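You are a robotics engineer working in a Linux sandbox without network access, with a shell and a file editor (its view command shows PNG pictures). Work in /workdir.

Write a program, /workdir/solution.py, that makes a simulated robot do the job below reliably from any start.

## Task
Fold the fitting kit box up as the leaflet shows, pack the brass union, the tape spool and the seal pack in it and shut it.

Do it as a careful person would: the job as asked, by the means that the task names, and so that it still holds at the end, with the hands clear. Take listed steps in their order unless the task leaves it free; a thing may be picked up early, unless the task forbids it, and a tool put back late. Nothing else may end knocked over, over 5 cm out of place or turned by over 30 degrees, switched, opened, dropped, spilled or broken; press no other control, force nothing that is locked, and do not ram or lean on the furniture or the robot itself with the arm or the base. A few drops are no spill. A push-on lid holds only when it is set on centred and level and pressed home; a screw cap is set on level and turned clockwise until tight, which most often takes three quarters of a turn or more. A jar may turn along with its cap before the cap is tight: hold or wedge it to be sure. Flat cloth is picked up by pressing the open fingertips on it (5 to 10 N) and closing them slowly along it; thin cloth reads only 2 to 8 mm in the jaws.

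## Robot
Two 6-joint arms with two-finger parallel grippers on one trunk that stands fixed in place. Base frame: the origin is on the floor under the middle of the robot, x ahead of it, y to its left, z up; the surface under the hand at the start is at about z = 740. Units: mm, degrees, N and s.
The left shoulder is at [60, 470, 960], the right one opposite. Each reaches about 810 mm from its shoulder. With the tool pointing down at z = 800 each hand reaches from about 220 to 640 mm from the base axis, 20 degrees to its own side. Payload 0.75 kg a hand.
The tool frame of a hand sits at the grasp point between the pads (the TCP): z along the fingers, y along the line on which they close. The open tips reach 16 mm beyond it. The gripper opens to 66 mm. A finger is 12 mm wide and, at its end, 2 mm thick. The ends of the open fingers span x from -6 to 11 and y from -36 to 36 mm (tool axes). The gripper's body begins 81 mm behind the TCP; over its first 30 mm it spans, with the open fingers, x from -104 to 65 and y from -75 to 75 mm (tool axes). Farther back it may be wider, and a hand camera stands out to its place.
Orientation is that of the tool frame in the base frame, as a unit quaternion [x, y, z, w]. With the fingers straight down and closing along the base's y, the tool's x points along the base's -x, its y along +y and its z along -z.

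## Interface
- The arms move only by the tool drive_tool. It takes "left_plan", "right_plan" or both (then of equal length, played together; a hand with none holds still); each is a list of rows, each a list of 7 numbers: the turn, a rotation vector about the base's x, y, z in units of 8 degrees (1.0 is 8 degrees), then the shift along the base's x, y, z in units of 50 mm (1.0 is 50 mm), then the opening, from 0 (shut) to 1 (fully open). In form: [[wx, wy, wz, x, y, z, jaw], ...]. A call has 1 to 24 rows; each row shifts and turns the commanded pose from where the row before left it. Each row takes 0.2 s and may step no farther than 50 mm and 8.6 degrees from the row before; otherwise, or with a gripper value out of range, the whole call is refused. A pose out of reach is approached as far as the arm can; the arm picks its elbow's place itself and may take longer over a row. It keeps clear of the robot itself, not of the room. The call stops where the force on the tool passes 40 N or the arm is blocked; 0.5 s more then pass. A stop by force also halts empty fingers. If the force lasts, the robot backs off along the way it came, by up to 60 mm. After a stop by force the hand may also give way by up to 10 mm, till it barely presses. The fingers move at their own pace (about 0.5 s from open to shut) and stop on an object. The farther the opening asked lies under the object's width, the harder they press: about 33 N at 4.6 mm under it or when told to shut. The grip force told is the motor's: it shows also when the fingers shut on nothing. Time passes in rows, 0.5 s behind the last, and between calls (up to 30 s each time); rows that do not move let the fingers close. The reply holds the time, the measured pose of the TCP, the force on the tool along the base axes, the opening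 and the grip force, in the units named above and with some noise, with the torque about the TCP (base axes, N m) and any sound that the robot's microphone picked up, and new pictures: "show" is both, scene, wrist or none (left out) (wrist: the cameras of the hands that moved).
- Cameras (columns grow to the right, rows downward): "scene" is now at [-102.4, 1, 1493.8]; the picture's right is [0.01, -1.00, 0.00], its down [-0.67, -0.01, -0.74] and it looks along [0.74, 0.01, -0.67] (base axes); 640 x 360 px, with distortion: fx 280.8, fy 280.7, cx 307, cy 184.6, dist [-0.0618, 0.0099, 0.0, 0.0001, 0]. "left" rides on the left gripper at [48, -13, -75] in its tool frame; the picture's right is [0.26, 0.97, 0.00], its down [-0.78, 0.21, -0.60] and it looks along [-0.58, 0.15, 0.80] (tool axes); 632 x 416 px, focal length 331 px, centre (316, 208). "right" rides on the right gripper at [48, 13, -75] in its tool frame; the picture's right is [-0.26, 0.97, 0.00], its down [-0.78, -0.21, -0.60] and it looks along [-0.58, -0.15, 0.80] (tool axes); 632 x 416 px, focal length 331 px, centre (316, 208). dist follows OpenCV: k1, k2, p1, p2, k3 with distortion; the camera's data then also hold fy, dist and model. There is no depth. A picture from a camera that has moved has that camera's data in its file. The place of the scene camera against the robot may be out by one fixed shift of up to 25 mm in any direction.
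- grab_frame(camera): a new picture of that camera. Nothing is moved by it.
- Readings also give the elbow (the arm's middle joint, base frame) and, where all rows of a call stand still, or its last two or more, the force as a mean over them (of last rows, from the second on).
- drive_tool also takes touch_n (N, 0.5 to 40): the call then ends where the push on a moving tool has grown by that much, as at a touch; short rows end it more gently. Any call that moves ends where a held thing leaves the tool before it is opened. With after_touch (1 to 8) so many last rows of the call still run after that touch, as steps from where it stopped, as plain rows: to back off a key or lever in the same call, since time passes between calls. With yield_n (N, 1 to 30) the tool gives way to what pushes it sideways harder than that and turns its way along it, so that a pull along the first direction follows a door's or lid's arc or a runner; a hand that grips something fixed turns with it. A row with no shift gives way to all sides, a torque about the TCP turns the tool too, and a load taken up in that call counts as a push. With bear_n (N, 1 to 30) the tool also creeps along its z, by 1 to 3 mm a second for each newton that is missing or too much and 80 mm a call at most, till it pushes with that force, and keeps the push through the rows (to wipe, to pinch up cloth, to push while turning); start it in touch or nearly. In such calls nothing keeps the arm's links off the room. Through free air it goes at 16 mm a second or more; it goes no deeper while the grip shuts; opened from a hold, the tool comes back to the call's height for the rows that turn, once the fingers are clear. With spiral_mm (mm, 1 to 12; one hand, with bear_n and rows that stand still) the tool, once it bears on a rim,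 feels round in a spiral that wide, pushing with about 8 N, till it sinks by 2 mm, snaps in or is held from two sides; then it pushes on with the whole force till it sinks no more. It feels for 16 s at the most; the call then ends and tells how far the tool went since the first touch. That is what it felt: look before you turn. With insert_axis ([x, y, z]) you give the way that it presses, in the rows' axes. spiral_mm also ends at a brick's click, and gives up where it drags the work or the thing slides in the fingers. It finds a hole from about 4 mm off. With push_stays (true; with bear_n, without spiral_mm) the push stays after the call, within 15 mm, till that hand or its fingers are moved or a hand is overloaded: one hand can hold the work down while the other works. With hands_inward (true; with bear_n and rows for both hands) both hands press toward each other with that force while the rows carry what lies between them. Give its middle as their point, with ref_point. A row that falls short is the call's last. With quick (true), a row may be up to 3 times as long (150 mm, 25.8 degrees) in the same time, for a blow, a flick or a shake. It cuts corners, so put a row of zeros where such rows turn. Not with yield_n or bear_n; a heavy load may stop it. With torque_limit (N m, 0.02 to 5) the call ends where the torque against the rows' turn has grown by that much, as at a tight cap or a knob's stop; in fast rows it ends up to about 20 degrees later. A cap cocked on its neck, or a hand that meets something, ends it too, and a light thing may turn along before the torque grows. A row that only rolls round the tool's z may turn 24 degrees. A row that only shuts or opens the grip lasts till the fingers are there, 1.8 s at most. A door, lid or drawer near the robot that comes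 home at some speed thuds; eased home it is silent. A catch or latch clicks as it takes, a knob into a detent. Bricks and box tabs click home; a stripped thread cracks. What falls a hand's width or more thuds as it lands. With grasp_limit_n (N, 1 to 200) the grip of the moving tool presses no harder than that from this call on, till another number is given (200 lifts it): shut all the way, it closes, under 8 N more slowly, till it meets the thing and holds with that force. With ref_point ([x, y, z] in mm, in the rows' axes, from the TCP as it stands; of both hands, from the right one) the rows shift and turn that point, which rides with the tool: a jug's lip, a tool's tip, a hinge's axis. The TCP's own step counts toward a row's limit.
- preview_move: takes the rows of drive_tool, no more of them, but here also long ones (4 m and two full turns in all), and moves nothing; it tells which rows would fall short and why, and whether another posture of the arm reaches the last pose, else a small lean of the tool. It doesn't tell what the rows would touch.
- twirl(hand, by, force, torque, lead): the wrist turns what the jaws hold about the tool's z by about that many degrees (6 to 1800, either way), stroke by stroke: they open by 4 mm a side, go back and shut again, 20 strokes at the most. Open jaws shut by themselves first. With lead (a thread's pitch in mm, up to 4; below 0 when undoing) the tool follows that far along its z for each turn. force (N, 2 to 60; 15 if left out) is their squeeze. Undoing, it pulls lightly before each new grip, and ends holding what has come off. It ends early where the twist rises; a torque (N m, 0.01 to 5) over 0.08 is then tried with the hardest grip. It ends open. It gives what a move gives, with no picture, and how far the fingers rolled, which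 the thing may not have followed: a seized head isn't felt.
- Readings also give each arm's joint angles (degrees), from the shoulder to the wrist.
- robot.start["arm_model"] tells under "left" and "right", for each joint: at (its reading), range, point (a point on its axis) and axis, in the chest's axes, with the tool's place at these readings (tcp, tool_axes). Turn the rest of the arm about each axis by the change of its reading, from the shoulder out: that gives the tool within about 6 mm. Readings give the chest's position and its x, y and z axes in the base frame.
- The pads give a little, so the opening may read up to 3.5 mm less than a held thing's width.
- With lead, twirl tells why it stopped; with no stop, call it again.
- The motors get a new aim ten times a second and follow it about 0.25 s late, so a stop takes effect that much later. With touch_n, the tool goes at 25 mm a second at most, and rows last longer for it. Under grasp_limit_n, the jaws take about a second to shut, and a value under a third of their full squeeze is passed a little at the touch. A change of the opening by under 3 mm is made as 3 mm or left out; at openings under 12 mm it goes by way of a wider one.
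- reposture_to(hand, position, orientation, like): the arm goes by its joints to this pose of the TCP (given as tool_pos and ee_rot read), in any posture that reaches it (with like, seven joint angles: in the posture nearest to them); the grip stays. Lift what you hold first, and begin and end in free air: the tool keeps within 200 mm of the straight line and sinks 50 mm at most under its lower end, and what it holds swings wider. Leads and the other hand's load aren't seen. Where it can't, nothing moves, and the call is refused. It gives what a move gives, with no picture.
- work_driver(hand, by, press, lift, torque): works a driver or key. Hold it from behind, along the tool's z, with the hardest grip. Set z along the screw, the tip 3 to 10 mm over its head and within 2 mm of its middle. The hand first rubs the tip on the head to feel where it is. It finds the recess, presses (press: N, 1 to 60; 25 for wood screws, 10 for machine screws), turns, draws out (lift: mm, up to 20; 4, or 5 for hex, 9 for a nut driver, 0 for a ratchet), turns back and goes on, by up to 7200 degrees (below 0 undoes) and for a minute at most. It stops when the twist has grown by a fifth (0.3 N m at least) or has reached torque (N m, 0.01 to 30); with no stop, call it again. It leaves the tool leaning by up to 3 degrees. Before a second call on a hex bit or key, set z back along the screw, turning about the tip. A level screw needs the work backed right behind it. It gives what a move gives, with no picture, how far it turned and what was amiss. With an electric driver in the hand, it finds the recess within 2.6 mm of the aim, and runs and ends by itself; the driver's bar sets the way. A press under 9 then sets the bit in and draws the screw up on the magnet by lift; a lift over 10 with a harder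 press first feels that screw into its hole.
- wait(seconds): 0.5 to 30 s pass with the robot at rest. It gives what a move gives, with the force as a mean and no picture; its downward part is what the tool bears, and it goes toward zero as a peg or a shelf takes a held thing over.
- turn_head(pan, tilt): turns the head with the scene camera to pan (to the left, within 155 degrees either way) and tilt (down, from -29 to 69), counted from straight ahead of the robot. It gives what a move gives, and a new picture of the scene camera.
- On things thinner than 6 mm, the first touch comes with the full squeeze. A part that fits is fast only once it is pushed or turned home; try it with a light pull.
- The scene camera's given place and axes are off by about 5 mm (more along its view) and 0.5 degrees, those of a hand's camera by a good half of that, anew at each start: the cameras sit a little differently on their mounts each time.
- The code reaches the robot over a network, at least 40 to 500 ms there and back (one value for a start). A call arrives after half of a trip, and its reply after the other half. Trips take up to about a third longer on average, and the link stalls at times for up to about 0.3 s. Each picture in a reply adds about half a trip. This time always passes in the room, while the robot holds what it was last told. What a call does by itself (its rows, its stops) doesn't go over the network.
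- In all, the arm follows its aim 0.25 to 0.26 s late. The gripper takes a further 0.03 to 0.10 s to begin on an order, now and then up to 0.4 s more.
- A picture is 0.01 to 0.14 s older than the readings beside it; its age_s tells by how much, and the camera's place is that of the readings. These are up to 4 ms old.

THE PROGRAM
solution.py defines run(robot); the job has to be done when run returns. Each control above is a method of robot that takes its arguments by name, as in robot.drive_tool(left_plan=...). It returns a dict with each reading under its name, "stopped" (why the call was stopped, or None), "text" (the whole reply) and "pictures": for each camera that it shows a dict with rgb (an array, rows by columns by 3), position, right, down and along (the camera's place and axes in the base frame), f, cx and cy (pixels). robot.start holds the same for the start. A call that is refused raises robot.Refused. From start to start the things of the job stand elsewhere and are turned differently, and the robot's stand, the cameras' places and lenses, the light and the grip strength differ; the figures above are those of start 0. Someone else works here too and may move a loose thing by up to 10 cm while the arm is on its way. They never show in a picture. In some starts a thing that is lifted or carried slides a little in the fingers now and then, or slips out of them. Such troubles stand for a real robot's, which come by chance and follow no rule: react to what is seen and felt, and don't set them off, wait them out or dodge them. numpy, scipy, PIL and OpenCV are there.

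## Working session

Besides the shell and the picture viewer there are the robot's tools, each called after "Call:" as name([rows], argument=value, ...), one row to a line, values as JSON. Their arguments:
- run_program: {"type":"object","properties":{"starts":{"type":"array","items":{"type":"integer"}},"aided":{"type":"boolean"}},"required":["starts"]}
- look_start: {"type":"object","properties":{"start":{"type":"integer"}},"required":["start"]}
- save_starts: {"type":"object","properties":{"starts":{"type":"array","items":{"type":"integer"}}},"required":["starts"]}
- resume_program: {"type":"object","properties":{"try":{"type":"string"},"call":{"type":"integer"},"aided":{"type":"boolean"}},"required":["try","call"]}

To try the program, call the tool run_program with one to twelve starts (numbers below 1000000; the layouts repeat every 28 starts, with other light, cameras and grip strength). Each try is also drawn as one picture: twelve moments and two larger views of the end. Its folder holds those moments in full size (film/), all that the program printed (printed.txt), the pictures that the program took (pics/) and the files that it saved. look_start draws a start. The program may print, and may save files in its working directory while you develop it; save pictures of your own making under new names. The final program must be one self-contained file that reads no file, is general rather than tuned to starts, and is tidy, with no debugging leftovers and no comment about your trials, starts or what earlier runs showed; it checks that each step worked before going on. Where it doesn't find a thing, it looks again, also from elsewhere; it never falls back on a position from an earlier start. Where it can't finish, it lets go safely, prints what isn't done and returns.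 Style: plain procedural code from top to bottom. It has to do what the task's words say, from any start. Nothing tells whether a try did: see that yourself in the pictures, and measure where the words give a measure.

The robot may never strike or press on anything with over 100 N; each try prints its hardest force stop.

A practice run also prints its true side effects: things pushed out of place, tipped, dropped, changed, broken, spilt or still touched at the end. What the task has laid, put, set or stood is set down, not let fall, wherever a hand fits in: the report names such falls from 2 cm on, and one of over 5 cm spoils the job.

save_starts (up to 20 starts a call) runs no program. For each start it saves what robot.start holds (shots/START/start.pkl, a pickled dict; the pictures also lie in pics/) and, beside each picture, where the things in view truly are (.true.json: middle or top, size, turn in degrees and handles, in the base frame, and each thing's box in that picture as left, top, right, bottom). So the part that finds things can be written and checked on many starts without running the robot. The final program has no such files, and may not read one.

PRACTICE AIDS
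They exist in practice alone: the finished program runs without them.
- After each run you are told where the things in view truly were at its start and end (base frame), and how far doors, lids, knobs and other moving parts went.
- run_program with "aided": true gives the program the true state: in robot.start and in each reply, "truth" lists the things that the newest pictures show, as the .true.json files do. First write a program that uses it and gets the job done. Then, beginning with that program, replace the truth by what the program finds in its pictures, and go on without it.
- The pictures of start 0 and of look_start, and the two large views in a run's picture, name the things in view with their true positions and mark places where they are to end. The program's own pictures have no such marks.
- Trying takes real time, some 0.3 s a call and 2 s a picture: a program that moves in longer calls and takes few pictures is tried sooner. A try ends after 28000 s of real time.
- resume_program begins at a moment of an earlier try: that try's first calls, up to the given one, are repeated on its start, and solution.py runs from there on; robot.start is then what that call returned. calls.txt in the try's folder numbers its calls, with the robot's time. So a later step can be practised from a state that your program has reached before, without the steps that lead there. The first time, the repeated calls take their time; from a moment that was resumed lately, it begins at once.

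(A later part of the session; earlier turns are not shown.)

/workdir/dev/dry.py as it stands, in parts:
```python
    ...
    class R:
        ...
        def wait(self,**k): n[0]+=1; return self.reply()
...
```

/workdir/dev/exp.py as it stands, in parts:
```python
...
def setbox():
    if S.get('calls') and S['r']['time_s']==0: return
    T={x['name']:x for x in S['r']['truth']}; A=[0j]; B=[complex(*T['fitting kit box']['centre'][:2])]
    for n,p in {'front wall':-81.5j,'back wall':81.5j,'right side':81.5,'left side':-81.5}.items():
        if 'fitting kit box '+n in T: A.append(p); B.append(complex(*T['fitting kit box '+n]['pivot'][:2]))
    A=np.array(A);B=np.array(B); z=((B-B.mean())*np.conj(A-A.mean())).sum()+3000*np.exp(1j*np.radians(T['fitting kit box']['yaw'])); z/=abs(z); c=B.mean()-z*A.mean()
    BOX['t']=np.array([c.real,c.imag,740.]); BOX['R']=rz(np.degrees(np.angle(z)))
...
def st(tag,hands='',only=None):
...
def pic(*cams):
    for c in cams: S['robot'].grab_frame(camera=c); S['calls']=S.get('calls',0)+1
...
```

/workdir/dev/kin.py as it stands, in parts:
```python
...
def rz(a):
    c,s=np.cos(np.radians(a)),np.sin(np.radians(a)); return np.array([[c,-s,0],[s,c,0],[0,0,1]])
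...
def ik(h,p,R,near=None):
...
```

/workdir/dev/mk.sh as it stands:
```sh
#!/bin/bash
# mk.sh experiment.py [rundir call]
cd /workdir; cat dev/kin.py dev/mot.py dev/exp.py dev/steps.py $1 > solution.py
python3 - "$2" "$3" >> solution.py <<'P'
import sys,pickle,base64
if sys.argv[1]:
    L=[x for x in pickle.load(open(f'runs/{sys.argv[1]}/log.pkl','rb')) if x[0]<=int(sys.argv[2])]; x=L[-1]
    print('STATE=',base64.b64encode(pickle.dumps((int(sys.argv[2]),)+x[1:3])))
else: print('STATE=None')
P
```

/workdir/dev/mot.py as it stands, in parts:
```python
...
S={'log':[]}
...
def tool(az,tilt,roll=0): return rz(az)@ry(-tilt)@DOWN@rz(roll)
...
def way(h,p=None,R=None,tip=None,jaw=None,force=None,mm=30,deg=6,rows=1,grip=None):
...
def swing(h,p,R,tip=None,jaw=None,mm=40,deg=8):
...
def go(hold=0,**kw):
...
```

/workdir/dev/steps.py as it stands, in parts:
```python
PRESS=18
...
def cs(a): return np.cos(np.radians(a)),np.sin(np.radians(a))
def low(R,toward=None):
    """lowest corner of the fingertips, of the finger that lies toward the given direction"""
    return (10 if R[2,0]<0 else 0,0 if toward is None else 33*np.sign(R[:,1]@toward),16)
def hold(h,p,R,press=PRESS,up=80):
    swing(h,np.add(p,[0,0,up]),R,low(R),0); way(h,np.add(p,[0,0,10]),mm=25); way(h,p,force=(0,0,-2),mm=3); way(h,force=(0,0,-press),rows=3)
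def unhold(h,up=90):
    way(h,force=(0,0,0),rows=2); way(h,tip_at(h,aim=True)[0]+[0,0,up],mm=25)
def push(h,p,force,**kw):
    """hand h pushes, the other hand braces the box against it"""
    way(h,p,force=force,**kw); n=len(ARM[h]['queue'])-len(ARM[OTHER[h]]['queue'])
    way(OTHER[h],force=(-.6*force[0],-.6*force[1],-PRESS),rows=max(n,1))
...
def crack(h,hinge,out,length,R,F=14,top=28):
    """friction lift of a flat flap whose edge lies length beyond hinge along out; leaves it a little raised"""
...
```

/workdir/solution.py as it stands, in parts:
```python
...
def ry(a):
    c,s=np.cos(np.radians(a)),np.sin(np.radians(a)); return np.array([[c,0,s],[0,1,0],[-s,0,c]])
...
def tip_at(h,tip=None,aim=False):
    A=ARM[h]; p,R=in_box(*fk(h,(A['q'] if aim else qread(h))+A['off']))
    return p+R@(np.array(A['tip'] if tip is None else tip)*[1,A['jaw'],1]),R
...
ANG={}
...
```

Call:
resume_program(try="040_start13", call=86, aided=true)

```text
start 13: the program ran to its end; ended at 327 s after 15 calls; force stops 0; side effects: kit box is still touched; picture: runs/042_start13/film.png
truly, at the start (base frame, mm): fitting kit box middle [434.0, 18.0, 741.0], turned -168.0 degrees; brass union middle [547.0, 306.0, 752.0], turned -64.0 degrees; fitting kit box inside top [435.0, 16.0, 743.0], turned -168.0 degrees; tape spool middle [466.0, 386.0, 749.0], turned 74.0 degrees; seal pack middle [347.0, -353.0, 751.0], turned 55.0 degrees; fitting kit box right back ear middle [351.0, -109.0, 741.0], turned to 0.0 degrees (shut 90.0, open 0.0); fitting kit box right front ear middle [308.0, 101.0, 741.0], turned to -0.0 degrees (shut 90.0, open 0.0); fitting kit box right lid wing middle [383.0, -210.0, 741.0], turned to 0.0 degrees (shut 90.0, open 0.0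); fitting kit box inner wall middle [401.0, 179.0, 741.0], turned to -0.0 degrees (shut 90.0, open 0.0); fitting kit box wall top middle [407.0, 151.0, 741.0], turned to -0.0 degrees (shut 90.0, open 0.0); fitting kit box right side middle [329.0, -4.0, 741.0], turned to -0.0 degrees (shut 90.0, open 0.0); fitting kit box front wall middle [412.0, 123.0, 741.0], turned to -0.0 degrees (shut 90.0, open 0.0); fitting kit box back wall middle [456.0, -87.0, 741.0], turned to -0.0 degrees (shut 90.0, open 0.0); fitting kit box lid middle [477.0, -187.0, 741.0], turned to 0.0 degrees (shut 90.0, open 0.0); fitting kit box left front ear middle [517.0, 145.0, 741.0], turned to -0.0 degrees (shut 90.0, open 0.0); fitting kit box lid flap middle [497.0, -283.0, 741.0], turned to 0.0 degrees (shut 90.0, open 0.0)
truly, at the end (base frame, mm): fitting kit box middle [395.0, -5.0, 741.0], turned -172.0 degrees; brass union middle [547.0, 306.0, 752.0], turned -64.0 degrees; fitting kit box inside top [395.0, -6.0, 743.0], turned -172.0 degrees; tape spool middle [466.0, 386.0, 749.0], turned 74.0 degrees; seal pack middle [344.0, -358.0, 751.0], turned 50.0 degrees; fitting kit box right back ear middle [353.0, -90.0, 767.0], turned to 89.1 degrees (shut 90.0, open 0.0); fitting kit box left back ear middle [457.0, -76.0, 766.0], turned to 89.4 degrees (shut 90.0, open 0.0); fitting kit box back wall middle [409.0, -111.0, 742.0], turned to 0.2 degrees (shut 90.0, open 0.0); fitting kit box wall top middle [385.0, 73.0, 793.0], turned to 90.0 degrees (shut 90.0, open 0.0); fitting kit box right side middle [314.0, -15.0, 767.0], turned to 90.6 degrees (shut 90.0, open 0.0); fitting kit box left side middle [475.0, 6.0, 767.0], turned to 90.8 degrees (shut 90.0, open 0.0); fitting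 kit box front wall middle [384.0, 76.0, 767.0], turned to 89.4 degrees (shut 90.0, open 0.0); fitting kit box inner wall middle [385.0, 69.0, 767.0], turned to 89.2 degrees (shut 90.0, open 0.0); fitting kit box lid middle [422.0, -212.0, 742.0], turned to -0.2 degrees (shut 90.0, open 0.0); fitting kit box right lid wing middle [327.0, -228.0, 742.0], turned to 0.2 degrees (shut 90.0, open 0.0); fitting kit box left lid wing middle [518.0, -203.0, 742.0], turned to 0.1 degrees (shut 90.0, open 0.0)
truly, parts that move: fitting kit box right back ear turns from 90 (shut) to 0 (open) degrees: 0 at the start, 0 to 89.4 on the way, 89.1 at the end; fitting kit box right front ear turns from 90 (shut) to 0 (open) degrees: -0 at the start, -0 to -0 on the way, -0 at the end; fitting kit box right lid wing turns from 90 (shut) to 0 (open) degrees: 0 at the start, 0 to 0.2 on the way, 0.2 at the end; fitting kit box inner wall turns from 90 (shut) to 0 (open) degrees: -0 at the start, -0 to 109.7 on the way, 89.2 at the end; fitting kit box wall top turns from 90 (shut) to 0 (open) degrees: -0 at the start, -0 to 90 on the way, 90 at the end; fitting kit box right side turns from 90 (shut) to 0 (open) degrees: -0 at the start, -0 to 90.6 on the way, 90.6 at the end; fitting kit box front wall turns from 90 (shut) to 0 (open) degrees: -0 at the start, -0 to 90.5 on the way, 89.4 at the end; fitting kit box back wall turns from 90 (shut) to 0 (open) degrees: -0 at the start, -0 to 0.2 on the way, 0.2 at the end
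#86 start l:[ -0. -92.5 12.8] e[-1 -2 -1] r[-0 0 0] F[6 -10 2] g26 fw=90 iw=109 wt=70 rbe=89 lbe=90 rs=91 ls=91
#88 pinched l:[ 1.4 -78.7 16.7] e[1 0 -3] r[0 0 -0] F[-7 12 -0] g8 iw=110 wt=70
13.5
#89 F5 l:[ 1.2 -78.7 16.6] e[1 0 -1] r[0 0 -0] F[0 3 6] g8
#90 F10 l:[ 1.2 -78.7 16.5] e[1 0 -1] r[0 0 -0] F[-1 4 10] g8 iw=109 wt=71
TEXT ['heard: click, click']
#91 F15 l:[ 1.2 -78.6 15.6] e[1 0 -2] r[0 0 -0] F[0 1 17] g9 iw=100 wt=80
#92 F20 l:[ 1.5 -78.6 12.1] e[1 0 -6] r[0 -0 -0] F[1 -0 16] g9
#93 F25 l:[ 1.9 -78.7 7.6] e[2 0 -10] r[0 -0 -0] F[-3 5 17] g9
#94 off l:[ 2.2 -78.5 7.3] e[0 0 -0] r[0 -0 0] F[-3 1 7] g8
#95 open l:[ 2.5 -79.2 5.8] e[1 -0 -2] r[-0 -0 0] F[0 0 3] g27 iw=99
#96 up l:[ 2.1 -79.2 66.9] e[0 -0 -5] r[-0 -0 0] F[-0 -1 -4] g27
#97 touch l:[ 0. -77.5 54.8] e[0 -1 -1] r[0 -0 -0] F[-2 1 7] g0
#98 F8 l:[ -0.1 -76.8 54.4] e[-0 0 0] r[0 0 0] F[-1 2 14] g0 wt=82 iw=97 fw=90
#99 F16 l:[ -0.4 -76.7 53.3] e[-0 0 -1] r[1 0 0] F[-1 -0 24] g0 wt=89 iw=90
#100 F24 l:[ -0.4 -76.6 53.2] e[-0 0 -1] r[1 0 0] F[-4 5 33] g0 wt=90 iw=89
#101 free fw=89
```

```bash
cd /workdir && ls -la tmp/*.png | head -40; ls runs/00[1-4]*/pics | head -60
```

```text
-rw-r--r-- 1 agent agent  125041 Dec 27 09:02 tmp/a.png
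-rw-r--r-- 1 agent agent  570278 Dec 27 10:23 tmp/m.png
-rw-r--r-- 1 agent agent 3099206 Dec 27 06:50 tmp/scenes0.png
-rw-r--r-- 1 agent agent 3139000 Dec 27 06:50 tmp/scenes18.png
-rw-r--r-- 1 agent agent  346737 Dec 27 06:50 tmp/scenes27.png
-rw-r--r-- 1 agent agent 3068000 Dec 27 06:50 tmp/scenes9.png
runs/003_start13/pics:
000_left.json
000_left.png
000_right.json
000_right.png
000_scene.json
000_scene.png
001_left.json
001_left.png
002_right.json
002_right.png
003_right.json
003_right.png
005_right.json
005_right.png
006_right.json
006_right.png
007_right.json
007_right.png
009_right.json
009_right.png
010_scene.json
010_scene.png
012_right.json
012_right.png
013_right.json
013_right.png
014_right.json
014_right.png

runs/004_start13/pics:
000_left.json
000_left.png
000_right.json
000_right.png
000_scene.json
000_scene.png
002_left.json
002_left.png
003_left.json
003_left.png
005_left.json
005_left.png
006_left.json
006_left.png
028_right.json
028_right.png
029_right.json
029_right.png
030_right.json
030_right.png
032_right.json
032_right.png
035_left.json
035_left.png
036_right.json
036_right.png
038_left.json
038_left.png
040_left.json
```

```bash
cd /workdir && ls runs | head -5; ls runs/001*/pics runs/002*/pics 2>/dev/null | head -40; ls *.png 2>/dev/null
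```

```text
003_start13
004_start13
005_start13
005_start4
006_start13
```

```bash
cd /workdir && python3 - <<'P'
import cv2,glob,numpy as np
fs=sorted(glob.glob('runs/003_start13/pics/*right.png')+glob.glob('runs/003_start13/pics/*left.png'))
ims=[cv2.putText(cv2.resize(cv2.imread(f)[::-1,::-1].copy(),(316,208),interpolation=cv2.INTER_AREA),f[-13:-4],(3,14),0,.5,(0,0,255),1) for f in fs]
while len(ims)%4: ims.append(ims[0]*0)
cv2.imwrite('tmp/m.png',np.vstack([np.hstack(ims[i:i+4]) for i in range(0,len(ims),4)]))
P
```

```text
(no output)
```

View /workdir/tmp/m.png

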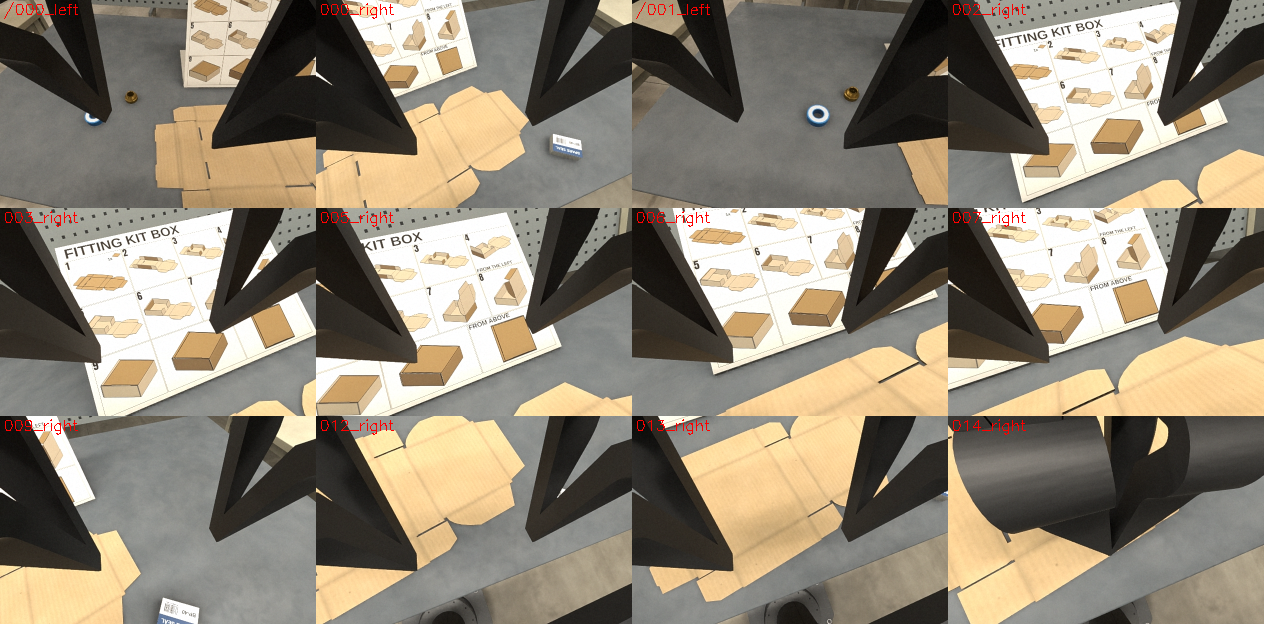

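```bash
cd /workdir && python3 - <<'P'
import cv2,glob,numpy as np
im=cv2.imread('runs/003_start13/pics/005_right.png')[::-1,::-1]
cv2.imwrite('tmp/m.png',cv2.resize(im[90:416,0:500],None,fx=2.4,fy=2.4,interpolation=cv2.INTER_CUBIC))
P
```

```text
(no output)
```

View /workdir/tmp/m.png

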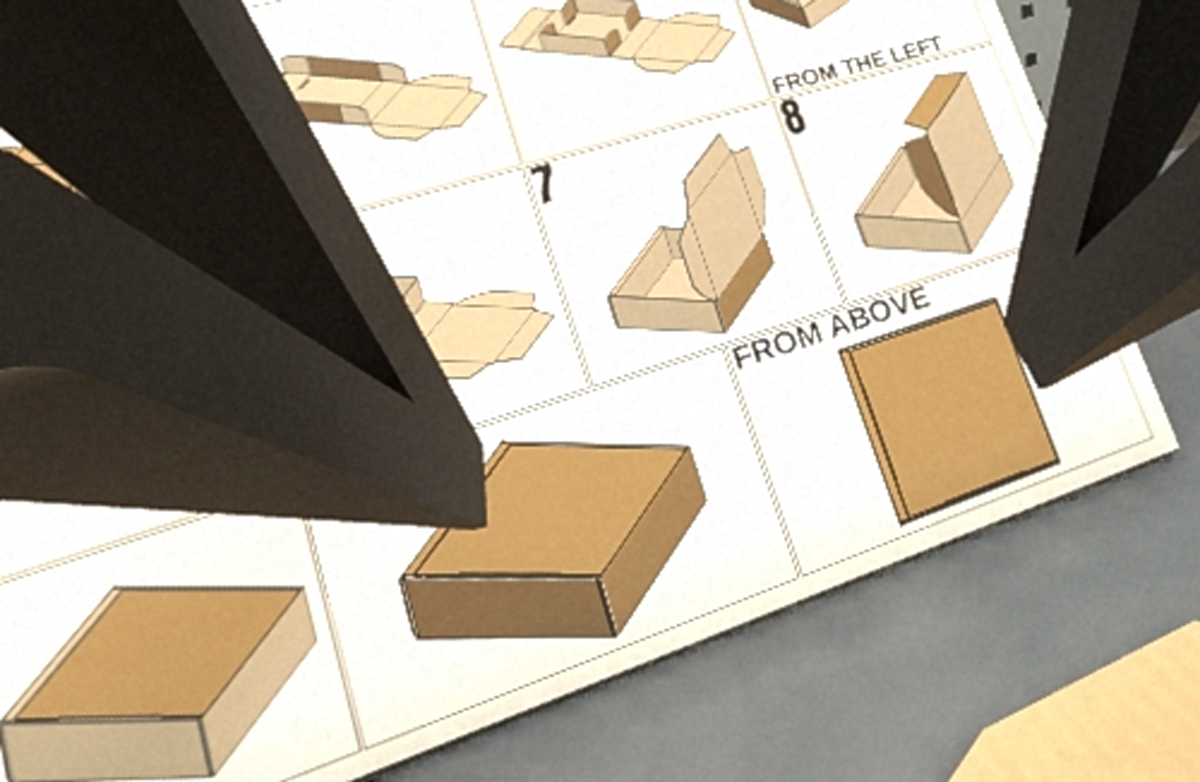

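```bash
cd /workdir && cat >> dev/steps.py <<'P'
X,Y,Z=np.eye(3)
def lid_axes(b):
    c,s=cs(b); return np.array([0,81.5,1.5]),np.array([0,c,s]),np.array([0,-s,c])
def frame(z,x):
    return np.array([x,np.cross(z,x),z]).T
def raise_back():
    h='right'; R=lambda t:tool(-90,t,90)
    crack(h,(0,81.5,0),Y,247.5,R(10),F=6,top=32); setbox()
    way(h,(0,365,70),R(35),tip=(5,0,16),jaw=0); way(h,(0,345,14),R(50)); way(h,(0,295,12),mm=15)
    for b in (15,25,35,45,55,65,75,83,89):
        o,s,n=lid_axes(b); push(h,o+s*np.interp(b,[15,55],[205,170])-n*2,n*1.5,mm=25)
    go(); st('upright','r'); wait(6)
    for b in (75,60,45): o,s,n=lid_axes(b); push(h,o+s*170-n*2,0*n,mm=25)
    way(h,o+s*270-n*20); go(); st('free','r')
def fold_wing(m,b=52,top=135,lean=15,t=9):
    h='right'; o,s,n=lid_axes(b); c,d=cs(lean)
    def at(a,depth=166):
        r=m*X*cs(a)[0]+n*cs(a)[1]; return o+m*77*X+s*depth+r*32,frame(-s*c-r*d,r*c-s*d)
    swing(h,*at(0,275),(5,0,16),1); way(h,*at(0),mm=25); way(h,jaw=0,rows=3); go(1); st('grip','r')
    for a in np.linspace(0,top,18)[1:]: way(h,*at(a),deg=8.5)
    go(); st('bent','r'); wait(t)
    for a in np.linspace(top,.6*top,7)[1:]: way(h,*at(a),deg=10)
    way(h,jaw=.4,rows=3); way(h,*at(a,275),mm=25); go(); st('free')
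def fold_flap(b0=52,b1=12,top=138,t=9):
    h='right'
    def at(b,a,r=22):
        o,s,n=lid_axes(b); f=s*cs(a)[0]+n*cs(a)[1]; return o+s*204+f*r,frame(-f,-X)
    swing(h,*at(b0,0,75),(5,0,16),1); way(h,*at(b0,0),mm=25); way(h,jaw=0,rows=3); go(1); st('grip','r')
    for u in np.linspace(0,1,16)[1:]: way(h,*at(b0+(b1-b0)*u,top*u),deg=8.5)
    go(); st('bent','r'); wait(t)
    for u in np.linspace(0,1,7)[1:]: way(h,*at(b1+(b0-b1)*u,top*(1-.4*u)),deg=8.5)
    way(h,jaw=.4,rows=3); way(h,*at(b0,.6*top,75),mm=25); go(); st('free')
P
cat > dev/e12.py <<'P'
def main():
    setbox(); st('start')
    unhold('right',110); go(); swing('right',(0,300,150),tool(-90,10,90)); hold('left',(0,-10,3),tool(90,25,180),up=90); go(); setbox()
    raise_back(); setbox()
    fold_wing(1); setbox(); fold_wing(-1); setbox(); fold_flap()
P
dev/mk.sh dev/e12.py 042_start13 101 && python3 dev/dry.py
```

```text
Traceback (most recent call last):
  File "/workdir/dev/dry.py", line 49, in <module>
    if __name__=='__main__': main(int(sys.argv[1]) if len(sys.argv)>1 else 13)
                             ~~~~^^^^^^^^^^^^^^^^^^^^^^^^^^^^^^^^^^^^^^^^^^^^^
  File "/workdir/dev/dry.py", line 47, in main
    with contextlib.redirect_stdout(io.StringIO() if quiet else sys.stdout): G['run'](R())
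                                                                             ~~~~~~~~^^^^^
  File "solution.py", line 146, in run
    try: main()
         ~~~~^^
  File "solution.py", line 280, in main
    fold_wing(1); setbox(); fold_wing(-1); setbox(); fold_flap()
                            ~~~~~~~~~^^^^
  File "solution.py", line 262, in fold_wing
    swing(h,*at(0,275),(5,0,16),1); way(h,*at(0),mm=25); way(h,jaw=0,rows=3); go(1); st('grip','r')
    ~~~~~^^^^^^^^^^^^^^^^^^^^^^^^^
  File "solution.py", line 85, in swing
    for t in np.arange(1,n+1)/n: queue_row(h,q0+(q1-q0)*t,jaw,np.zeros(3))
                                 ~~~~~~~~~^^^^^^^^^^^^^^^^^^^^^^^^^^^^^^^^
  File "/workdir/dev/dry.py", line 19, in queue_row
    def queue_row(h,q,jaw,*a): qr(h,q,jaw,*a); hist[h].append((q,jaw))
                               ~~^^^^^^^^^^^^
  File "solution.py", line 61, in queue_row
    if (q<LIM[:,0]+1).any() or (q>LIM[:,1]-1).any(): raise ValueError(f'{h} joint limit {q}')
                                                     ^^^^^^^^^^^^^^^^^^^^^^^^^^^^^^^^^^^^^^^^
ValueError: right joint limit [  11.7   43.7   48.5   37.2  101.1 -175. ]
```

```bash
cd /workdir && cat > tmp/q.py <<'P'
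exec(open('dev/kin.py').read())
np.set_printoptions(linewidth=200,suppress=True,precision=0)
def cs(a): return np.cos(np.radians(a)),np.sin(np.radians(a))
X,Y,Z=np.eye(3)
def lid_axes(b):
    c,s=cs(b); return np.array([0,81.5,1.5]),np.array([0,c,s]),np.array([0,-s,c])
def frame(z,x): return np.array([x,np.cross(z,x),z]).T
T=np.array([390,0,740]);RB=rz(180)
def Q(h,p,R,tip=(5,0,16)):
    q=ik(h,T+RB@(p-R@tip),RB@R); return q
P
cat > tmp/q1.py <<'P'
exec(open('tmp/q.py').read())
for b in (40,55,70):
  for m in (1,-1):
    for sx in (1,):
        o,s,n=lid_axes(b); c,d=cs(15); print('b',b,'m',m,'sx',sx)
        for a in (0,45,90,135):
            r=m*X*cs(a)[0]+n*cs(a)[1]; print('   ',a,Q('right',o+m*77*X+s*166+r*32,frame(-s*c-r*d,sx*(r*c-s*d))))
for sx in (1,-1):
  for b,a in ((52,0),(42,35),(32,70),(22,105),(12,138)):
    o,s,n=lid_axes(b); f=s*cs(a)[0]+n*cs(a)[1]; print(sx,b,a,Q('right',o+s*204+f*22,frame(-f,sx*X)))
P
python3 tmp/q1.py
```

```text
b 40 m 1 sx 1
    0 [ 31.   3. 153. 120.  36. -75.]
    45 [ 35.  -2. 143.  79.  24.  15.]
    90 [ 31.   4. 130.  52.  38.  81.]
    135 [ 24.  13. 121.  53.  54. 118.]
b 40 m -1 sx 1
    0 [ 12.  42.  80.  53.  76. 162.]
    45 [ 17.  35.  83.  44.  69. 127.]
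    90 [21. 25. 97. 43. 53. 86.]
    135 [ 22.  18. 113.  59.  37.  26.]
b 55 m 1 sx 1
    0 [ 46.  -5. 141.  56.  14.  -1.]
    45 [ 49.  -1. 128.  15.  29.  85.]
    90 [ 44.   6. 115.  20.  47. 121.]
    135 [ 35.  13. 108.  31.  57. 150.]
b 55 m -1 sx 1
    0 [  19.   40.   70.   39.   78. -177.]
    45 [ 25.  37.  69.  27.  75. 150.]
    90 [ 31.  27.  83.  20.  61. 112.]
    135 [ 32.  18. 101.  22.  41.  67.]
b 70 m 1 sx 1
    0 [ 57.   0. 123.  -4.  32.  62.]
    45 [ 58.   8. 108.  -5.  50. 108.]
    90 [ 53.  16.  95.   3.  65. 142.]
    135 [ 45.  21.  90.  15.  71. 173.]
b 70 m -1 sx 1
    0 [  28.   46.   51.   24.   89. -156.]
    45 [ 34.  48.  43.  14.  93. 168.]
    90 [ 40.  38.  59.   4.  80. 129.]
    135 [42. 26. 82. -0. 59. 89.]
1 52 0 [ 19.   8. 114.  46.  54.  -8.]
1 42 35 [ 29.  11. 106.  13.  58.  22.]
1 32 70 [ 38.  20.  97. -10.  70.  42.]
1 22 105 [ 46.  36.  86. -25.  87.  54.]
1 12 138 [ 50.  55.  73. -35. 103.  58.]
-1 52 0 [ 20.   6. 116.  46.  53. 172.]
-1 42 35 [  29.    9.  108.   14.   57. -157.]
-1 32 70 [  39.   19.   99.  -10.   70. -137.]
-1 22 105 [  46.   35.   88.  -25.   86. -125.]
-1 12 138 [  51.   54.   75.  -34.  102. -121.]
```

```bash
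cd /workdir && python3 - <<'P'
s=open('dev/steps.py').read()
a=s.index('def fold_wing'); b=s.index('def fold_flap')
s=s[:a]+'''def fold_wing(m,b0=52,top=135,lean=15,t=9):
    h='right'; c,d=cs(lean); a0,b1=(0,60) if m>0 else (20,50)
    def at(a,b,depth=166):
        o,s,n=lid_axes(b); r=m*X*cs(a)[0]+n*cs(a)[1]; return o+m*77*X+s*depth+r*32,frame(-s*c-r*d,r*c-s*d)
    R=at(a0,b0)[1]
    swing(h,at(0,b0,275)[0],R,(5,0,16),1); way(h,at(0,b0)[0],mm=25); way(h,jaw=0,rows=3); go(1); st('grip','r')
    for a in np.linspace(a0,top,18)[1:]: way(h,*at(a,np.interp(a,[0,60],[b0,b1])),deg=8.5)
    go(); st('bent','r'); wait(t)
    for u in np.linspace(0,1,7)[1:]: way(h,*at(top*(1-.4*u),b1+(b0-b1)*u),deg=10)
    way(h,jaw=.4,rows=3); way(h,*at(.6*top,b0,275),mm=25); go(); st('free')
'''+s[b:].replace('frame(-f,-X)','frame(-f,X)')
open('dev/steps.py','w').write(s)
P
dev/mk.sh dev/e12.py 042_start13 101 && python3 dev/dry.py
```

```text
dry ok 21 callscall 21 hands 53@0 low 50 platform 131 reach 594 q1 53 q4 33
```

Call:
resume_program(try="042_start13", call=101, aided=true)

```text
start 13: the program ran to its end; ended at 429 s after 21 calls; force stops 0; side effects: kit box is still touched; picture: runs/043_start13/film.png
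truly, at the start (base frame, mm): fitting kit box middle [434.0, 18.0, 741.0], turned -168.0 degrees; brass union middle [547.0, 306.0, 752.0], turned -64.0 degrees; fitting kit box inside top [435.0, 16.0, 743.0], turned -168.0 degrees; tape spool middle [466.0, 386.0, 749.0], turned 74.0 degrees; seal pack middle [347.0, -353.0, 751.0], turned 55.0 degrees; fitting kit box right back ear middle [351.0, -109.0, 741.0], turned to 0.0 degrees (shut 90.0, open 0.0); fitting kit box right front ear middle [308.0, 101.0, 741.0], turned to -0.0 degrees (shut 90.0, open 0.0); fitting kit box right lid wing middle [383.0, -210.0, 741.0], turned to 0.0 degrees (shut 90.0, open 0.0); fitting kit box inner wall middle [401.0, 179.0, 741.0], turned to -0.0 degrees (shut 90.0, open 0.0); fitting kit box wall top middle [407.0, 151.0, 741.0], turned to -0.0 degrees (shut 90.0, open 0.0); fitting kit box right side middle [329.0, -4.0, 741.0], turned to -0.0 degrees (shut 90.0, open 0.0); fitting kit box front wall middle [412.0, 123.0, 741.0], turned to -0.0 degrees (shut 90.0, open 0.0); fitting kit box back wall middle [456.0, -87.0, 741.0], turned to -0.0 degrees (shut 90.0, open 0.0); fitting kit box lid middle [477.0, -187.0, 741.0], turned to 0.0 degrees (shut 90.0, open 0.0); fitting kit box left front ear middle [517.0, 145.0, 741.0], turned to -0.0 degrees (shut 90.0, open 0.0); fitting kit box lid flap middle [497.0, -283.0, 741.0], turned to 0.0 degrees (shut 90.0, open 0.0)
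truly, at the end (base frame, mm): fitting kit box middle [397.0, -7.0, 741.0], turned -172.0 degrees; fitting kit box inside top [397.0, -9.0, 743.0], turned -172.0 degrees; tape spool middle [466.0, 386.0, 749.0], turned 74.0 degrees; seal pack middle [344.0, -358.0, 751.0], turned 50.0 degrees; fitting kit box inner wall middle [387.0, 67.0, 767.0], turned to 89.3 degrees (shut 90.0, open 0.0); fitting kit box front wall middle [386.0, 74.0, 767.0], turned to 89.4 degrees (shut 90.0, open 0.0); fitting kit box wall top middle [387.0, 71.0, 793.0], turned to 89.9 degrees (shut 90.0, open 0.0); fitting kit box right side middle [316.0, -18.0, 767.0], turned to 90.5 degrees (shut 90.0, open 0.0); fitting kit box left side middle [477.0, 3.0, 767.0], turned to 90.8 degrees (shut 90.0, open 0.0); fitting kit box right back ear middle [355.0, -92.0, 767.0], turned to 89.1 degrees (shut 90.0, open 0.0); fitting kit box left back ear middle [459.0, -78.0, 767.0], turned to 89.4 degrees (shut 90.0, open 0.0); fitting kit box back wall middle [411.0, -113.0, 741.0], turned to 0.1 degrees (shut 90.0, open 0.0); fitting kit box lid middle [424.0, -215.0, 742.0], turned to 0.2 degrees (shut 90.0, open 0.0); fitting kit box left lid wing middle [521.0, -205.0, 742.0], turned to 1.1 degrees (shut 90.0, open 0.0); fitting kit box right lid wing middle [329.0, -230.0, 742.0], turned to 0.7 degrees (shut 90.0, open 0.0); fitting kit box lid flap middle [437.0, -311.0, 742.0], turned to 0.6 degrees (shut 90.0, open 0.0)
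truly, parts that move: fitting kit box right back ear turns from 90 (shut) to 0 (open) degrees: 0 at the start, 0 to 89.4 on the way, 89.1 at the end; fitting kit box right front ear turns from 90 (shut) to 0 (open) degrees: -0 at the start, -0 to -0 on the way, -0 at the end; fitting kit box right lid wing turns from 90 (shut) to 0 (open) degrees: 0 at the start, 0 to 0.8 on the way, 0.7 at the end; fitting kit box inner wall turns from 90 (shut) to 0 (open) degrees: -0 at the start, -0 to 109.7 on the way, 89.3 at the end; fitting kit box wall top turns from 90 (shut) to 0 (open) degrees: -0 at the start, -0 to 90 on the way, 89.9 at the end; fitting kit box right side turns from 90 (shut) to 0 (open) degrees: -0 at the start, -0 to 90.6 on the way, 90.5 at the end; fitting kit box front wall turns from 90 (shut) to 0 (open) degrees: -0 at the start, -0 to 90.5 on the way, 89.4 at the end; fitting kit box back wall turns from 90 (shut) to 0 (open) degrees: -0 at the start, -0 to 0.2 on the way, 0.1 at the end
#101 start rbe=89 lbe=89 wt=90 rs=91 ls=91 fw=89 iw=89
#105 cracked r:[ 1.9 277. 134.2] e[2 -14 3] r[-1 1 1] F[0 1 -6] g66 lw=1
#106 let go
#108 upright r:[ 3.3 83.5 169.4] e[3 -3 -2] r[-0 -0 -0] F[8 4 1] g0
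#110 free r:[ -0.6 287.5 176.4] e[-1 1 -2] r[0 -0 -0] F[-0 0 -5] g0
#111 grip r:[109.2 185. 128. ] e[0 1 -4] r[0 -0 -0] F[-1 0 3] g0
#112 bent r:[ 55.3 145.9 153.7] e[1 1 -3] r[0 -0 -0] F[8 4 -0] g0
#114 free
#115 grip r:[-107. 183.6 130.2] e[2 -0 -2] r[-0 -0 -0] F[4 1 1] g0
#116 bent r:[-53.5 171.4 139.9] e[1 1 -3] r[0 -0 -0] F[-11 -4 -2] g0
#118 free
#119 grip r:[ -0.3 222.5 175.3] e[-0 2 -4] r[0 -0 -0] F[1 -1 2] g0
#120 bent r:[ -0.7 264.7 53.7] e[-1 3 -1] r[-0 1 -0] F[8 8 3] g0
#122 free
```

```bash
cd /workdir && cat > dev/e12.py <<'P'
def main():
    setbox(); st('start','r'); pic('right')
    h='right'; out=Y; up=Z; hinge=np.array([0,81.5,0]); length=247.5; edge=hinge+out*length; F=9
    push(h,edge-out,-5*out-2*up,mm=4); go(1); st('a','r'); push(h,None,-F*out-up,rows=3); go(1); st('b','r')
    for a in (1,2,4,8,12,16,20,24,28,32):
        c,s=cs(a); r=out*c+up*s; push(h,hinge+length*r,-F*out+up*min(a,6)/4,mm=10); go(); st(f'a{a}','r')
P
dev/mk.sh dev/e12.py 043_start13 104 && python3 dev/dry.py
```

```text
dry ok 13 calls
```

Call:
resume_program(try="043_start13", call=104, aided=true)

```text
start 13: the program ran to its end; ended at 351 s after 13 calls; force stops 0; side effects: kit box is still touched; kit box flap is still touched; picture: runs/044_start13/film.png
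truly, at the start (base frame, mm): fitting kit box middle [434.0, 18.0, 741.0], turned -168.0 degrees; brass union middle [547.0, 306.0, 752.0], turned -64.0 degrees; fitting kit box inside top [435.0, 16.0, 743.0], turned -168.0 degrees; tape spool middle [466.0, 386.0, 749.0], turned 74.0 degrees; seal pack middle [347.0, -353.0, 751.0], turned 55.0 degrees; fitting kit box right back ear middle [351.0, -109.0, 741.0], turned to 0.0 degrees (shut 90.0, open 0.0); fitting kit box right front ear middle [308.0, 101.0, 741.0], turned to -0.0 degrees (shut 90.0, open 0.0); fitting kit box right lid wing middle [383.0, -210.0, 741.0], turned to 0.0 degrees (shut 90.0, open 0.0); fitting kit box inner wall middle [401.0, 179.0, 741.0], turned to -0.0 degrees (shut 90.0, open 0.0); fitting kit box wall top middle [407.0, 151.0, 741.0], turned to -0.0 degrees (shut 90.0, open 0.0); fitting kit box right side middle [329.0, -4.0, 741.0], turned to -0.0 degrees (shut 90.0, open 0.0); fitting kit box front wall middle [412.0, 123.0, 741.0], turned to -0.0 degrees (shut 90.0, open 0.0); fitting kit box back wall middle [456.0, -87.0, 741.0], turned to -0.0 degrees (shut 90.0, open 0.0); fitting kit box lid middle [477.0, -187.0, 741.0], turned to 0.0 degrees (shut 90.0, open 0.0); fitting kit box left front ear middle [517.0, 145.0, 741.0], turned to -0.0 degrees (shut 90.0, open 0.0); fitting kit box lid flap middle [497.0, -283.0, 741.0], turned to 0.0 degrees (shut 90.0, open 0.0)
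truly, at the end (base frame, mm): fitting kit box middle [396.0, -6.0, 741.0], turned -172.0 degrees; brass union middle [547.0, 306.0, 752.0], turned -64.0 degrees; fitting kit box inside top [396.0, -8.0, 743.0], turned -172.0 degrees; tape spool middle [466.0, 386.0, 749.0], turned 74.0 degrees; seal pack middle [344.0, -358.0, 751.0], turned 50.0 degrees; fitting kit box lid flap middle [431.0, -266.0, 860.0], turned to 4.3 degrees (shut 90.0, open 0.0); fitting kit box inner wall middle [386.0, 68.0, 767.0], turned to 89.2 degrees (shut 90.0, open 0.0); fitting kit box front wall middle [385.0, 75.0, 767.0], turned to 89.4 degrees (shut 90.0, open 0.0); fitting kit box wall top middle [385.0, 72.0, 793.0], turned to 90.0 degrees (shut 90.0, open 0.0); fitting kit box right side middle [315.0, -17.0, 767.0], turned to 90.6 degrees (shut 90.0, open 0.0); fitting kit box left side middle [476.0, 5.0, 767.0], turned to 90.8 degrees (shut 90.0, open 0.0); fitting kit box right back ear middle [354.0, -91.0, 767.0], turned to 89.1 degrees (shut 90.0, open 0.0); fitting kit box left back ear middle [458.0, -77.0, 766.0], turned to 89.4 degrees (shut 90.0, open 0.0); fitting kit box lid middle [421.0, -194.0, 795.0], turned to 38.0 degrees (shut 90.0, open 0.0); fitting kit box back wall middle [410.0, -112.0, 743.0], turned to 3.2 degrees (shut 90.0, open 0.0); fitting kit box left lid wing middle [517.0, -184.0, 797.0], turned to 0.1 degrees (shut 90.0, open 0.0)
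truly, parts that move: fitting kit box right back ear turns from 90 (shut) to 0 (open) degrees: 0 at the start, 0 to 89.1 on the way, 89.1 at the end; fitting kit box right front ear turns from 90 (shut) to 0 (open) degrees: -0 at the start, -0 to -0 on the way, -0 at the end; fitting kit box right lid wing turns from 90 (shut) to 0 (open) degrees: 0 at the start, 0 to 0.2 on the way, 0.2 at the end; fitting kit box inner wall turns from 90 (shut) to 0 (open) degrees: -0 at the start, -0 to 89.2 on the way, 89.2 at the end; fitting kit box wall top turns from 90 (shut) to 0 (open) degrees: -0 at the start, -0 to 90 on the way, 90 at the end; fitting kit box right side turns from 90 (shut) to 0 (open) degrees: -0 at the start, -0 to 90.6 on the way, 90.6 at the end; fitting kit box front wall turns from 90 (shut) to 0 (open) degrees: -0 at the start, -0 to 89.4 on the way, 89.4 at the end; fitting kit box back wall turns from 90 (shut) to 0 (open) degrees: -0 at the start, -0 to 6.5 on the way, 3.2 at the end
#104 start r:[ 1.6 336.9 2.8] e[2 2 3] r[0 0 -0] F[10 3 20] g66 iw=89 fw=89 wt=90 rs=91 ls=91 rbe=89 lbe=89
#106 a r:[ 1.3 336.8 2.8] e[1 9 3] r[0 -0 -1] F[16 12 18] g66
#107 b r:[ 0.1 333.6 3. ] e[0 6 3] r[-0 0 -2] F[13 15 19] g66
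#108 a1 r:[ -0.2 328. 3.2] e[-0 -1 -1] r[-0 0 -1] F[-1 6 -5] g66
#109 a2 r:[ -0.2 327.8 7.2] e[-0 -1 -1] r[-0 0 -1] F[0 9 -6] g66
#110 a4 r:[ -0.1 327.6 15.7] e[-0 -1 -2] r[-0 0 -1] F[-4 8 -5] g66 lid=2 bw=1
#111 a8 r:[ 0. 325.7 33.5] e[0 -1 -1] r[-0 0 -1] F[2 10 -5] g66 lid=6 bw=3
#112 a12 r:[ -0.3 322.2 52.7] e[-0 -1 1] r[-0 1 -1] F[1 9 -3] g66 fl=2 lid=10 bw=4
#113 a16 r:[ -0.4 317.6 69.5] e[-0 -2 1] r[-1 1 -1] F[1 10 -3] g66 fl=3 lid=13 bw=5
#114 a20 r:[ -0.4 311.3 86.5] e[-0 -3 2] r[-1 0 -1] F[1 9 -2] g66 fl=4 lid=16 bw=6
#115 a24 r:[ -0.7 303. 103.2] e[-1 -5 3] r[-1 1 -0] F[1 7 -3] g66 lid=22
#116 a28 r:[ -0.7 290.9 119.9] e[-1 -9 4] r[-1 1 -0] F[-1 7 -3] g66 lid=32 bw=3
#117 a32 r:[ -0.5 278.2 135.7] e[-1 -13 5] r[-1 1 0] F[-2 5 -3] g66 lid=38
```

```bash
cd /workdir && python3 - <<'P'
s=open('dev/steps.py').read()
a=s.index('def raise_back'); b=s.index('def fold_wing')
s=s[:a]+'''def lift_edge(h,at,out,R,F,top):
    """friction lift: at(a) is the place of the edge at the fold angle a, out its outward direction"""
    swing(h,at(0)+out*8+Z*70,R,low(R,out),1)
    way(h,at(0)+out*7+Z*12,mm=20); way(h,at(0)+out*6,force=-4*Z,mm=3); go(2); st('landed',h[0])
    dz=Z*np.clip(tip_at(h)[0][2],-3,4)
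    push(h,at(0)+dz+out*3,-Z,rows=2); push(h,at(0)+dz-out,-5*out,mm=2); push(h,None,-F*out,rows=3); go(1); st('pushing',h[0])
    for a in np.arange(4,top+30,4):
        push(h,at(a)+dz,-F*out+Z*min(a,12)/4,mm=20)
        if a>=top:
            go(); st('cracked',h[0])
            if tip_at(h)[0][2]>(at(top-2)+dz)[2]: break
    push(h,tip_at(h)[0]+out*12,np.zeros(3),rows=2); go(); st('let go')
def raise_back():
    h='right'; R=lambda t:tool(-90,t,90)
    lift_edge(h,lambda a:np.array([-81.6,81.5,0])+42*lid_axes(a)[1],-X,ry(-8)@tool(-90,15,180),11,32); setbox()
    way(h,(-95,115,100)); swing(h,(0,250,150),R(20),(5,0,16),0); way(h,(0,360,120),R(35))
    way(h,(0,365,70)); way(h,(0,345,14),R(50)); way(h,(0,295,12),mm=15)
    for b in (15,25,35,45,55,65,75,83,89):
        o,s,n=lid_axes(b); push(h,o+s*np.interp(b,[15,55],[205,170])-n*2,n*1.5,mm=25)
    go(); st('upright','r'); wait(6)
    for b in (75,60,45): o,s,n=lid_axes(b); push(h,o+s*170-n*2,0*n,mm=25)
    way(h,o+s*270-n*20); go(); st('free','r')
'''+s[b:]
open('dev/steps.py','w').write(s)
P
cat > dev/e12.py <<'P'
def main():
    setbox(); st('start')
    way('left',force=0*Z); way('left',(0,-10,12)); way('left',(0,20,12)); way('left',(0,20,3),force=-2*Z,mm=3); way('left',force=-PRESS*Z,rows=3); go()
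    raise_back(); setbox()
    if ANG.get('bw',0)<35: return
    fold_wing(1); setbox(); fold_wing(-1); setbox(); fold_flap()
P
dev/mk.sh dev/e12.py 043_start13 103 && sed -i "s/if ANG.get('bw',0)<35: return/if ANG.get('bw',0)<35 and S['r']['time_s']>0: return/" solution.py && python3 dev/dry.py
```

```text
dry ok 21 callscall 19 hands 10@14 low 37 platform 135 reach 528 q1 56 q4 36
call 21 hands 37@0 low 50 platform 135 reach 594 q1 53 q4 36
```

```bash
cd /workdir && cat > dev/e12.py <<'P'
def rehold(y):
    way('left',force=0*Z); way('left',tip_at('left',aim=True)[0]+Z*10); way('left',(0,y,12)); way('left',(0,y,3),force=-2*Z,mm=3); way('left',force=-PRESS*Z,rows=3); go()
def main():
    setbox(); st('start')
    rehold(30)
    raise_back(); setbox()
    if ANG.get('bw',0)<35 and S['r']['time_s']>0: return
    rehold(-15)
    fold_wing(1); setbox(); fold_wing(-1); setbox(); fold_flap()
P
dev/mk.sh dev/e12.py 043_start13 103 && python3 dev/dry.py
```

```text
dry ok 22 callscall 22 hands 56@0 low 50 platform 130 reach 594 q1 53 q4 32
```

Call:
resume_program(try="043_start13", call=103, aided=true)

```text
start 13: the program ran to its end; ended at 370 s after 12 calls; force stops 0; side effects: kit box is still touched; picture: runs/045_start13/film.png
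truly, at the start (base frame, mm): fitting kit box middle [434.0, 18.0, 741.0], turned -168.0 degrees; brass union middle [547.0, 306.0, 752.0], turned -64.0 degrees; fitting kit box inside top [435.0, 16.0, 743.0], turned -168.0 degrees; tape spool middle [466.0, 386.0, 749.0], turned 74.0 degrees; seal pack middle [347.0, -353.0, 751.0], turned 55.0 degrees; fitting kit box right back ear middle [351.0, -109.0, 741.0], turned to 0.0 degrees (shut 90.0, open 0.0); fitting kit box right front ear middle [308.0, 101.0, 741.0], turned to -0.0 degrees (shut 90.0, open 0.0); fitting kit box right lid wing middle [383.0, -210.0, 741.0], turned to 0.0 degrees (shut 90.0, open 0.0); fitting kit box inner wall middle [401.0, 179.0, 741.0], turned to -0.0 degrees (shut 90.0, open 0.0); fitting kit box wall top middle [407.0, 151.0, 741.0], turned to -0.0 degrees (shut 90.0, open 0.0); fitting kit box right side middle [329.0, -4.0, 741.0], turned to -0.0 degrees (shut 90.0, open 0.0); fitting kit box front wall middle [412.0, 123.0, 741.0], turned to -0.0 degrees (shut 90.0, open 0.0); fitting kit box back wall middle [456.0, -87.0, 741.0], turned to -0.0 degrees (shut 90.0, open 0.0); fitting kit box lid middle [477.0, -187.0, 741.0], turned to 0.0 degrees (shut 90.0, open 0.0); fitting kit box left front ear middle [517.0, 145.0, 741.0], turned to -0.0 degrees (shut 90.0, open 0.0); fitting kit box lid flap middle [497.0, -283.0, 741.0], turned to 0.0 degrees (shut 90.0, open 0.0)
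truly, at the end (base frame, mm): fitting kit box middle [397.0, -5.0, 741.0], turned -172.0 degrees; brass union middle [547.0, 306.0, 752.0], turned -64.0 degrees; tape spool middle [466.0, 386.0, 749.0], turned 74.0 degrees; seal pack middle [344.0, -358.0, 751.0], turned 50.0 degrees; fitting kit box lid flap middle [437.0, -273.0, 855.0], turned to -37.1 degrees (shut 90.0, open 0.0); fitting kit box right back ear middle [357.0, -90.0, 767.0], turned to 89.2 degrees (shut 90.0, open 0.0); fitting kit box left back ear middle [461.0, -75.0, 766.0], turned to 89.4 degrees (shut 90.0, open 0.0); fitting kit box back wall middle [412.0, -106.0, 756.0], turned to 34.4 degrees (shut 90.0, open 0.0); fitting kit box right side middle [317.0, -17.0, 767.0], turned to 90.5 degrees (shut 90.0, open 0.0); fitting kit box left side middle [478.0, 7.0, 767.0], turned to 90.8 degrees (shut 90.0, open 0.0); fitting kit box inner wall middle [386.0, 69.0, 767.0], turned to 89.2 degrees (shut 90.0, open 0.0); fitting kit box front wall middle [385.0, 76.0, 767.0], turned to 89.4 degrees (shut 90.0, open 0.0); fitting kit box wall top middle [386.0, 73.0, 793.0], turned to 90.0 degrees (shut 90.0, open 0.0); fitting kit box left front ear middle [437.0, 80.0, 767.0], turned to 89.6 degrees (shut 90.0, open 0.0); fitting kit box lid middle [425.0, -190.0, 813.0], turned to -0.4 degrees (shut 90.0, open 0.0); fitting kit box right lid wing middle [330.0, -207.0, 815.0], turned to 0.2 degrees (shut 90.0, open 0.0)
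truly, parts that move: fitting kit box right back ear turns from 90 (shut) to 0 (open) degrees: 0 at the start, 0 to 89.2 on the way, 89.2 at the end; fitting kit box right front ear turns from 90 (shut) to 0 (open) degrees: -0 at the start, -0 to -0 on the way, -0 at the end; fitting kit box right lid wing turns from 90 (shut) to 0 (open) degrees: 0 at the start, 0 to 0.2 on the way, 0.2 at the end; fitting kit box inner wall turns from 90 (shut) to 0 (open) degrees: -0 at the start, -0 to 89.2 on the way, 89.2 at the end; fitting kit box wall top turns from 90 (shut) to 0 (open) degrees: -0 at the start, -0 to 90 on the way, 90 at the end; fitting kit box right side turns from 90 (shut) to 0 (open) degrees: -0 at the start, -0 to 90.6 on the way, 90.5 at the end; fitting kit box front wall turns from 90 (shut) to 0 (open) degrees: -0 at the start, -0 to 89.4 on the way, 89.4 at the end; fitting kit box back wall turns from 90 (shut) to 0 (open) degrees: -0 at the start, -0 to 82.1 on the way, 34.4 at the end
#103 start iw=89 fw=89 wt=90 rs=91 ls=91 rbe=89 lbe=89
#105 landed r:[-88. 126.3 3.5] e[-0 3 4] r[0 0 -0] F[6 5 16] g65
#106 pushing r:[-81.7 127.2 3.5] e[-1 4 0] r[0 0 -0] F[-14 1 -3] g66
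#107 cracked r:[-80.8 126. 17. ] e[1 9 -9] r[1 -1 -0] F[-10 3 -10] g66 box[-1 2 1] -0 t0 bw=17
#108 cracked r:[-80.8 125.4 19.3] e[1 10 -9] r[1 -1 -1] F[-10 4 -11] g66 box[-1 2 1] -0 t0 bw=20
#109 cracked r:[-80.5 124.1 22.6] e[1 10 -8] r[1 -1 -1] F[-9 4 -8] g66 box[-1 2 1] -0 t0 bw=24
#110 cracked r:[-80.6 122.8 24.8] e[1 11 -8] r[1 -1 -1] F[-8 5 -8] g66 box[-1 2 1] -1 t0 bw=27
#111 let go box[-1 2 1] -1 t0 bw=4 lid=-2
#113 upright r:[ 1.2 87.7 168.5] e[1 1 -3] r[0 0 0] F[8 5 2] g0 box[-2 -3 1] 2 t0 fl=-37 lid=11 bw=81
#115 free r:[ -0.6 286.5 174.1] e[-1 -0 -4] r[-0 0 -0] F[1 -1 -6] g0 box[-1 -2 1] 2 t0 bw=34 lid=-0
```

```bash
cd /workdir && python3 - <<'P'
s=open('dev/steps.py').read()
a=s.index('def lift_edge'); b=s.index('def fold_wing')
s=s[:a]+'''def lift_edge(h,at,out,R,F,top,V=3,t=0):
    """friction lift: at(a) is the place of the edge at the fold angle a, out its outward direction"""
    swing(h,at(0)+out*8+Z*70,R(0),low(R(0),out),1)
    way(h,at(0)+out*7+Z*12,mm=20); way(h,at(0)+out*6,force=-4*Z,mm=3); go(2); st('landed',h[0])
    dz=Z*np.clip(tip_at(h)[0][2],-3,4)
    push(h,at(0)+dz+out*3,-Z,rows=2); push(h,at(0)+dz-out,-5*out,mm=2); push(h,None,-F*out,rows=3); go(1); st('pushing',h[0])
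    for a in np.arange(4,top+30,4):
        n=at(a+1)-at(a); push(h,at(a)+dz,-F*out+n/np.linalg.norm(n)*V*min(a/12,1),R=R(a),mm=20)
        if a>=top:
            go(); st('cracked',h[0])
            if tip_at(h)[0][2]>(at(top-2)+dz)[2]: break
    if t: wait(t); st('waited')
    push(h,tip_at(h)[0]+out*12,np.zeros(3),rows=2); go(); st('let go')
def raise_back():
    h='right'; R=lambda t:tool(-90,t,90)
    lift_edge(h,lambda a:np.array([-81.6,81.5,0])+42*lid_axes(a)[1],-X,lambda a:ry(-8)@tool(-90,15-a/3,180),11,52,V=5,t=6); setbox()
    way(h,(-100,115,130)); swing(h,(0,250,170),R(20),(5,0,16),0); way(h,(0,360,140),R(35))
    way(h,(0,365,70)); way(h,(0,345,8),R(50)); way(h,(0,305,8),mm=15); go(); st('under','r')
    for b in (15,25,35,45,55,65,75,83,89,92):
        o,s,n=lid_axes(b); push(h,o+s*np.interp(b,[15,55],[205,170])-n*2,n*1.5,mm=25)
    go(); st('upright','r'); wait(8)
    for b in (75,60,45,35): o,s,n=lid_axes(b); push(h,o+s*170-n*2,0*n,mm=25)
    way(h,o+s*270-n*20); go(); st('free','r')
'''+s[b:].replace('b0=52','b0=44')
open('dev/steps.py','w').write(s)
P
cat > dev/e12.py <<'P'
def rehold(y):
    way('left',force=0*Z); way('left',tip_at('left',aim=True)[0]+Z*10); way('left',(0,y,12)); way('left',(0,y,3),force=-2*Z,mm=3); way('left',force=-PRESS*Z,rows=3); go()
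def main():
    setbox(); st('start')
    raise_back(); setbox()
    if (ANG.get('bw',0)<33 or abs(ANG.get('fl',0))>8) and S['r']['time_s']>0: return
    rehold(-15)
    fold_wing(1); setbox(); fold_wing(-1); setbox(); fold_flap()
P
dev/mk.sh dev/e12.py 045_start13 104 && python3 dev/dry.py
```

```text
dry ok 23 callscall 3 hands 16@12 low 50 platform 136 reach 570 q1 57 q4 38
call 5 hands 16@0 low 50 platform 136 reach 580 q1 60 q4 38
call 6 hands 24@0 low 11 platform 136 reach 594 q1 58 q4 38
```

```bash
cd /workdir && sed -i "s/way(h,(0,345,8),R(50))/way(h,(0,345,8),R(42))/" dev/steps.py && dev/mk.sh dev/e12.py 045_start13 104 && python3 dev/dry.py
```

```text
dry ok 23 callscall 3 hands 16@12 low 50 platform 136 reach 570 q1 57 q4 38
call 5 hands 16@0 low 50 platform 136 reach 580 q1 60 q4 38
call 6 hands 24@0 low 28 platform 136 reach 594 q1 58 q4 38
```

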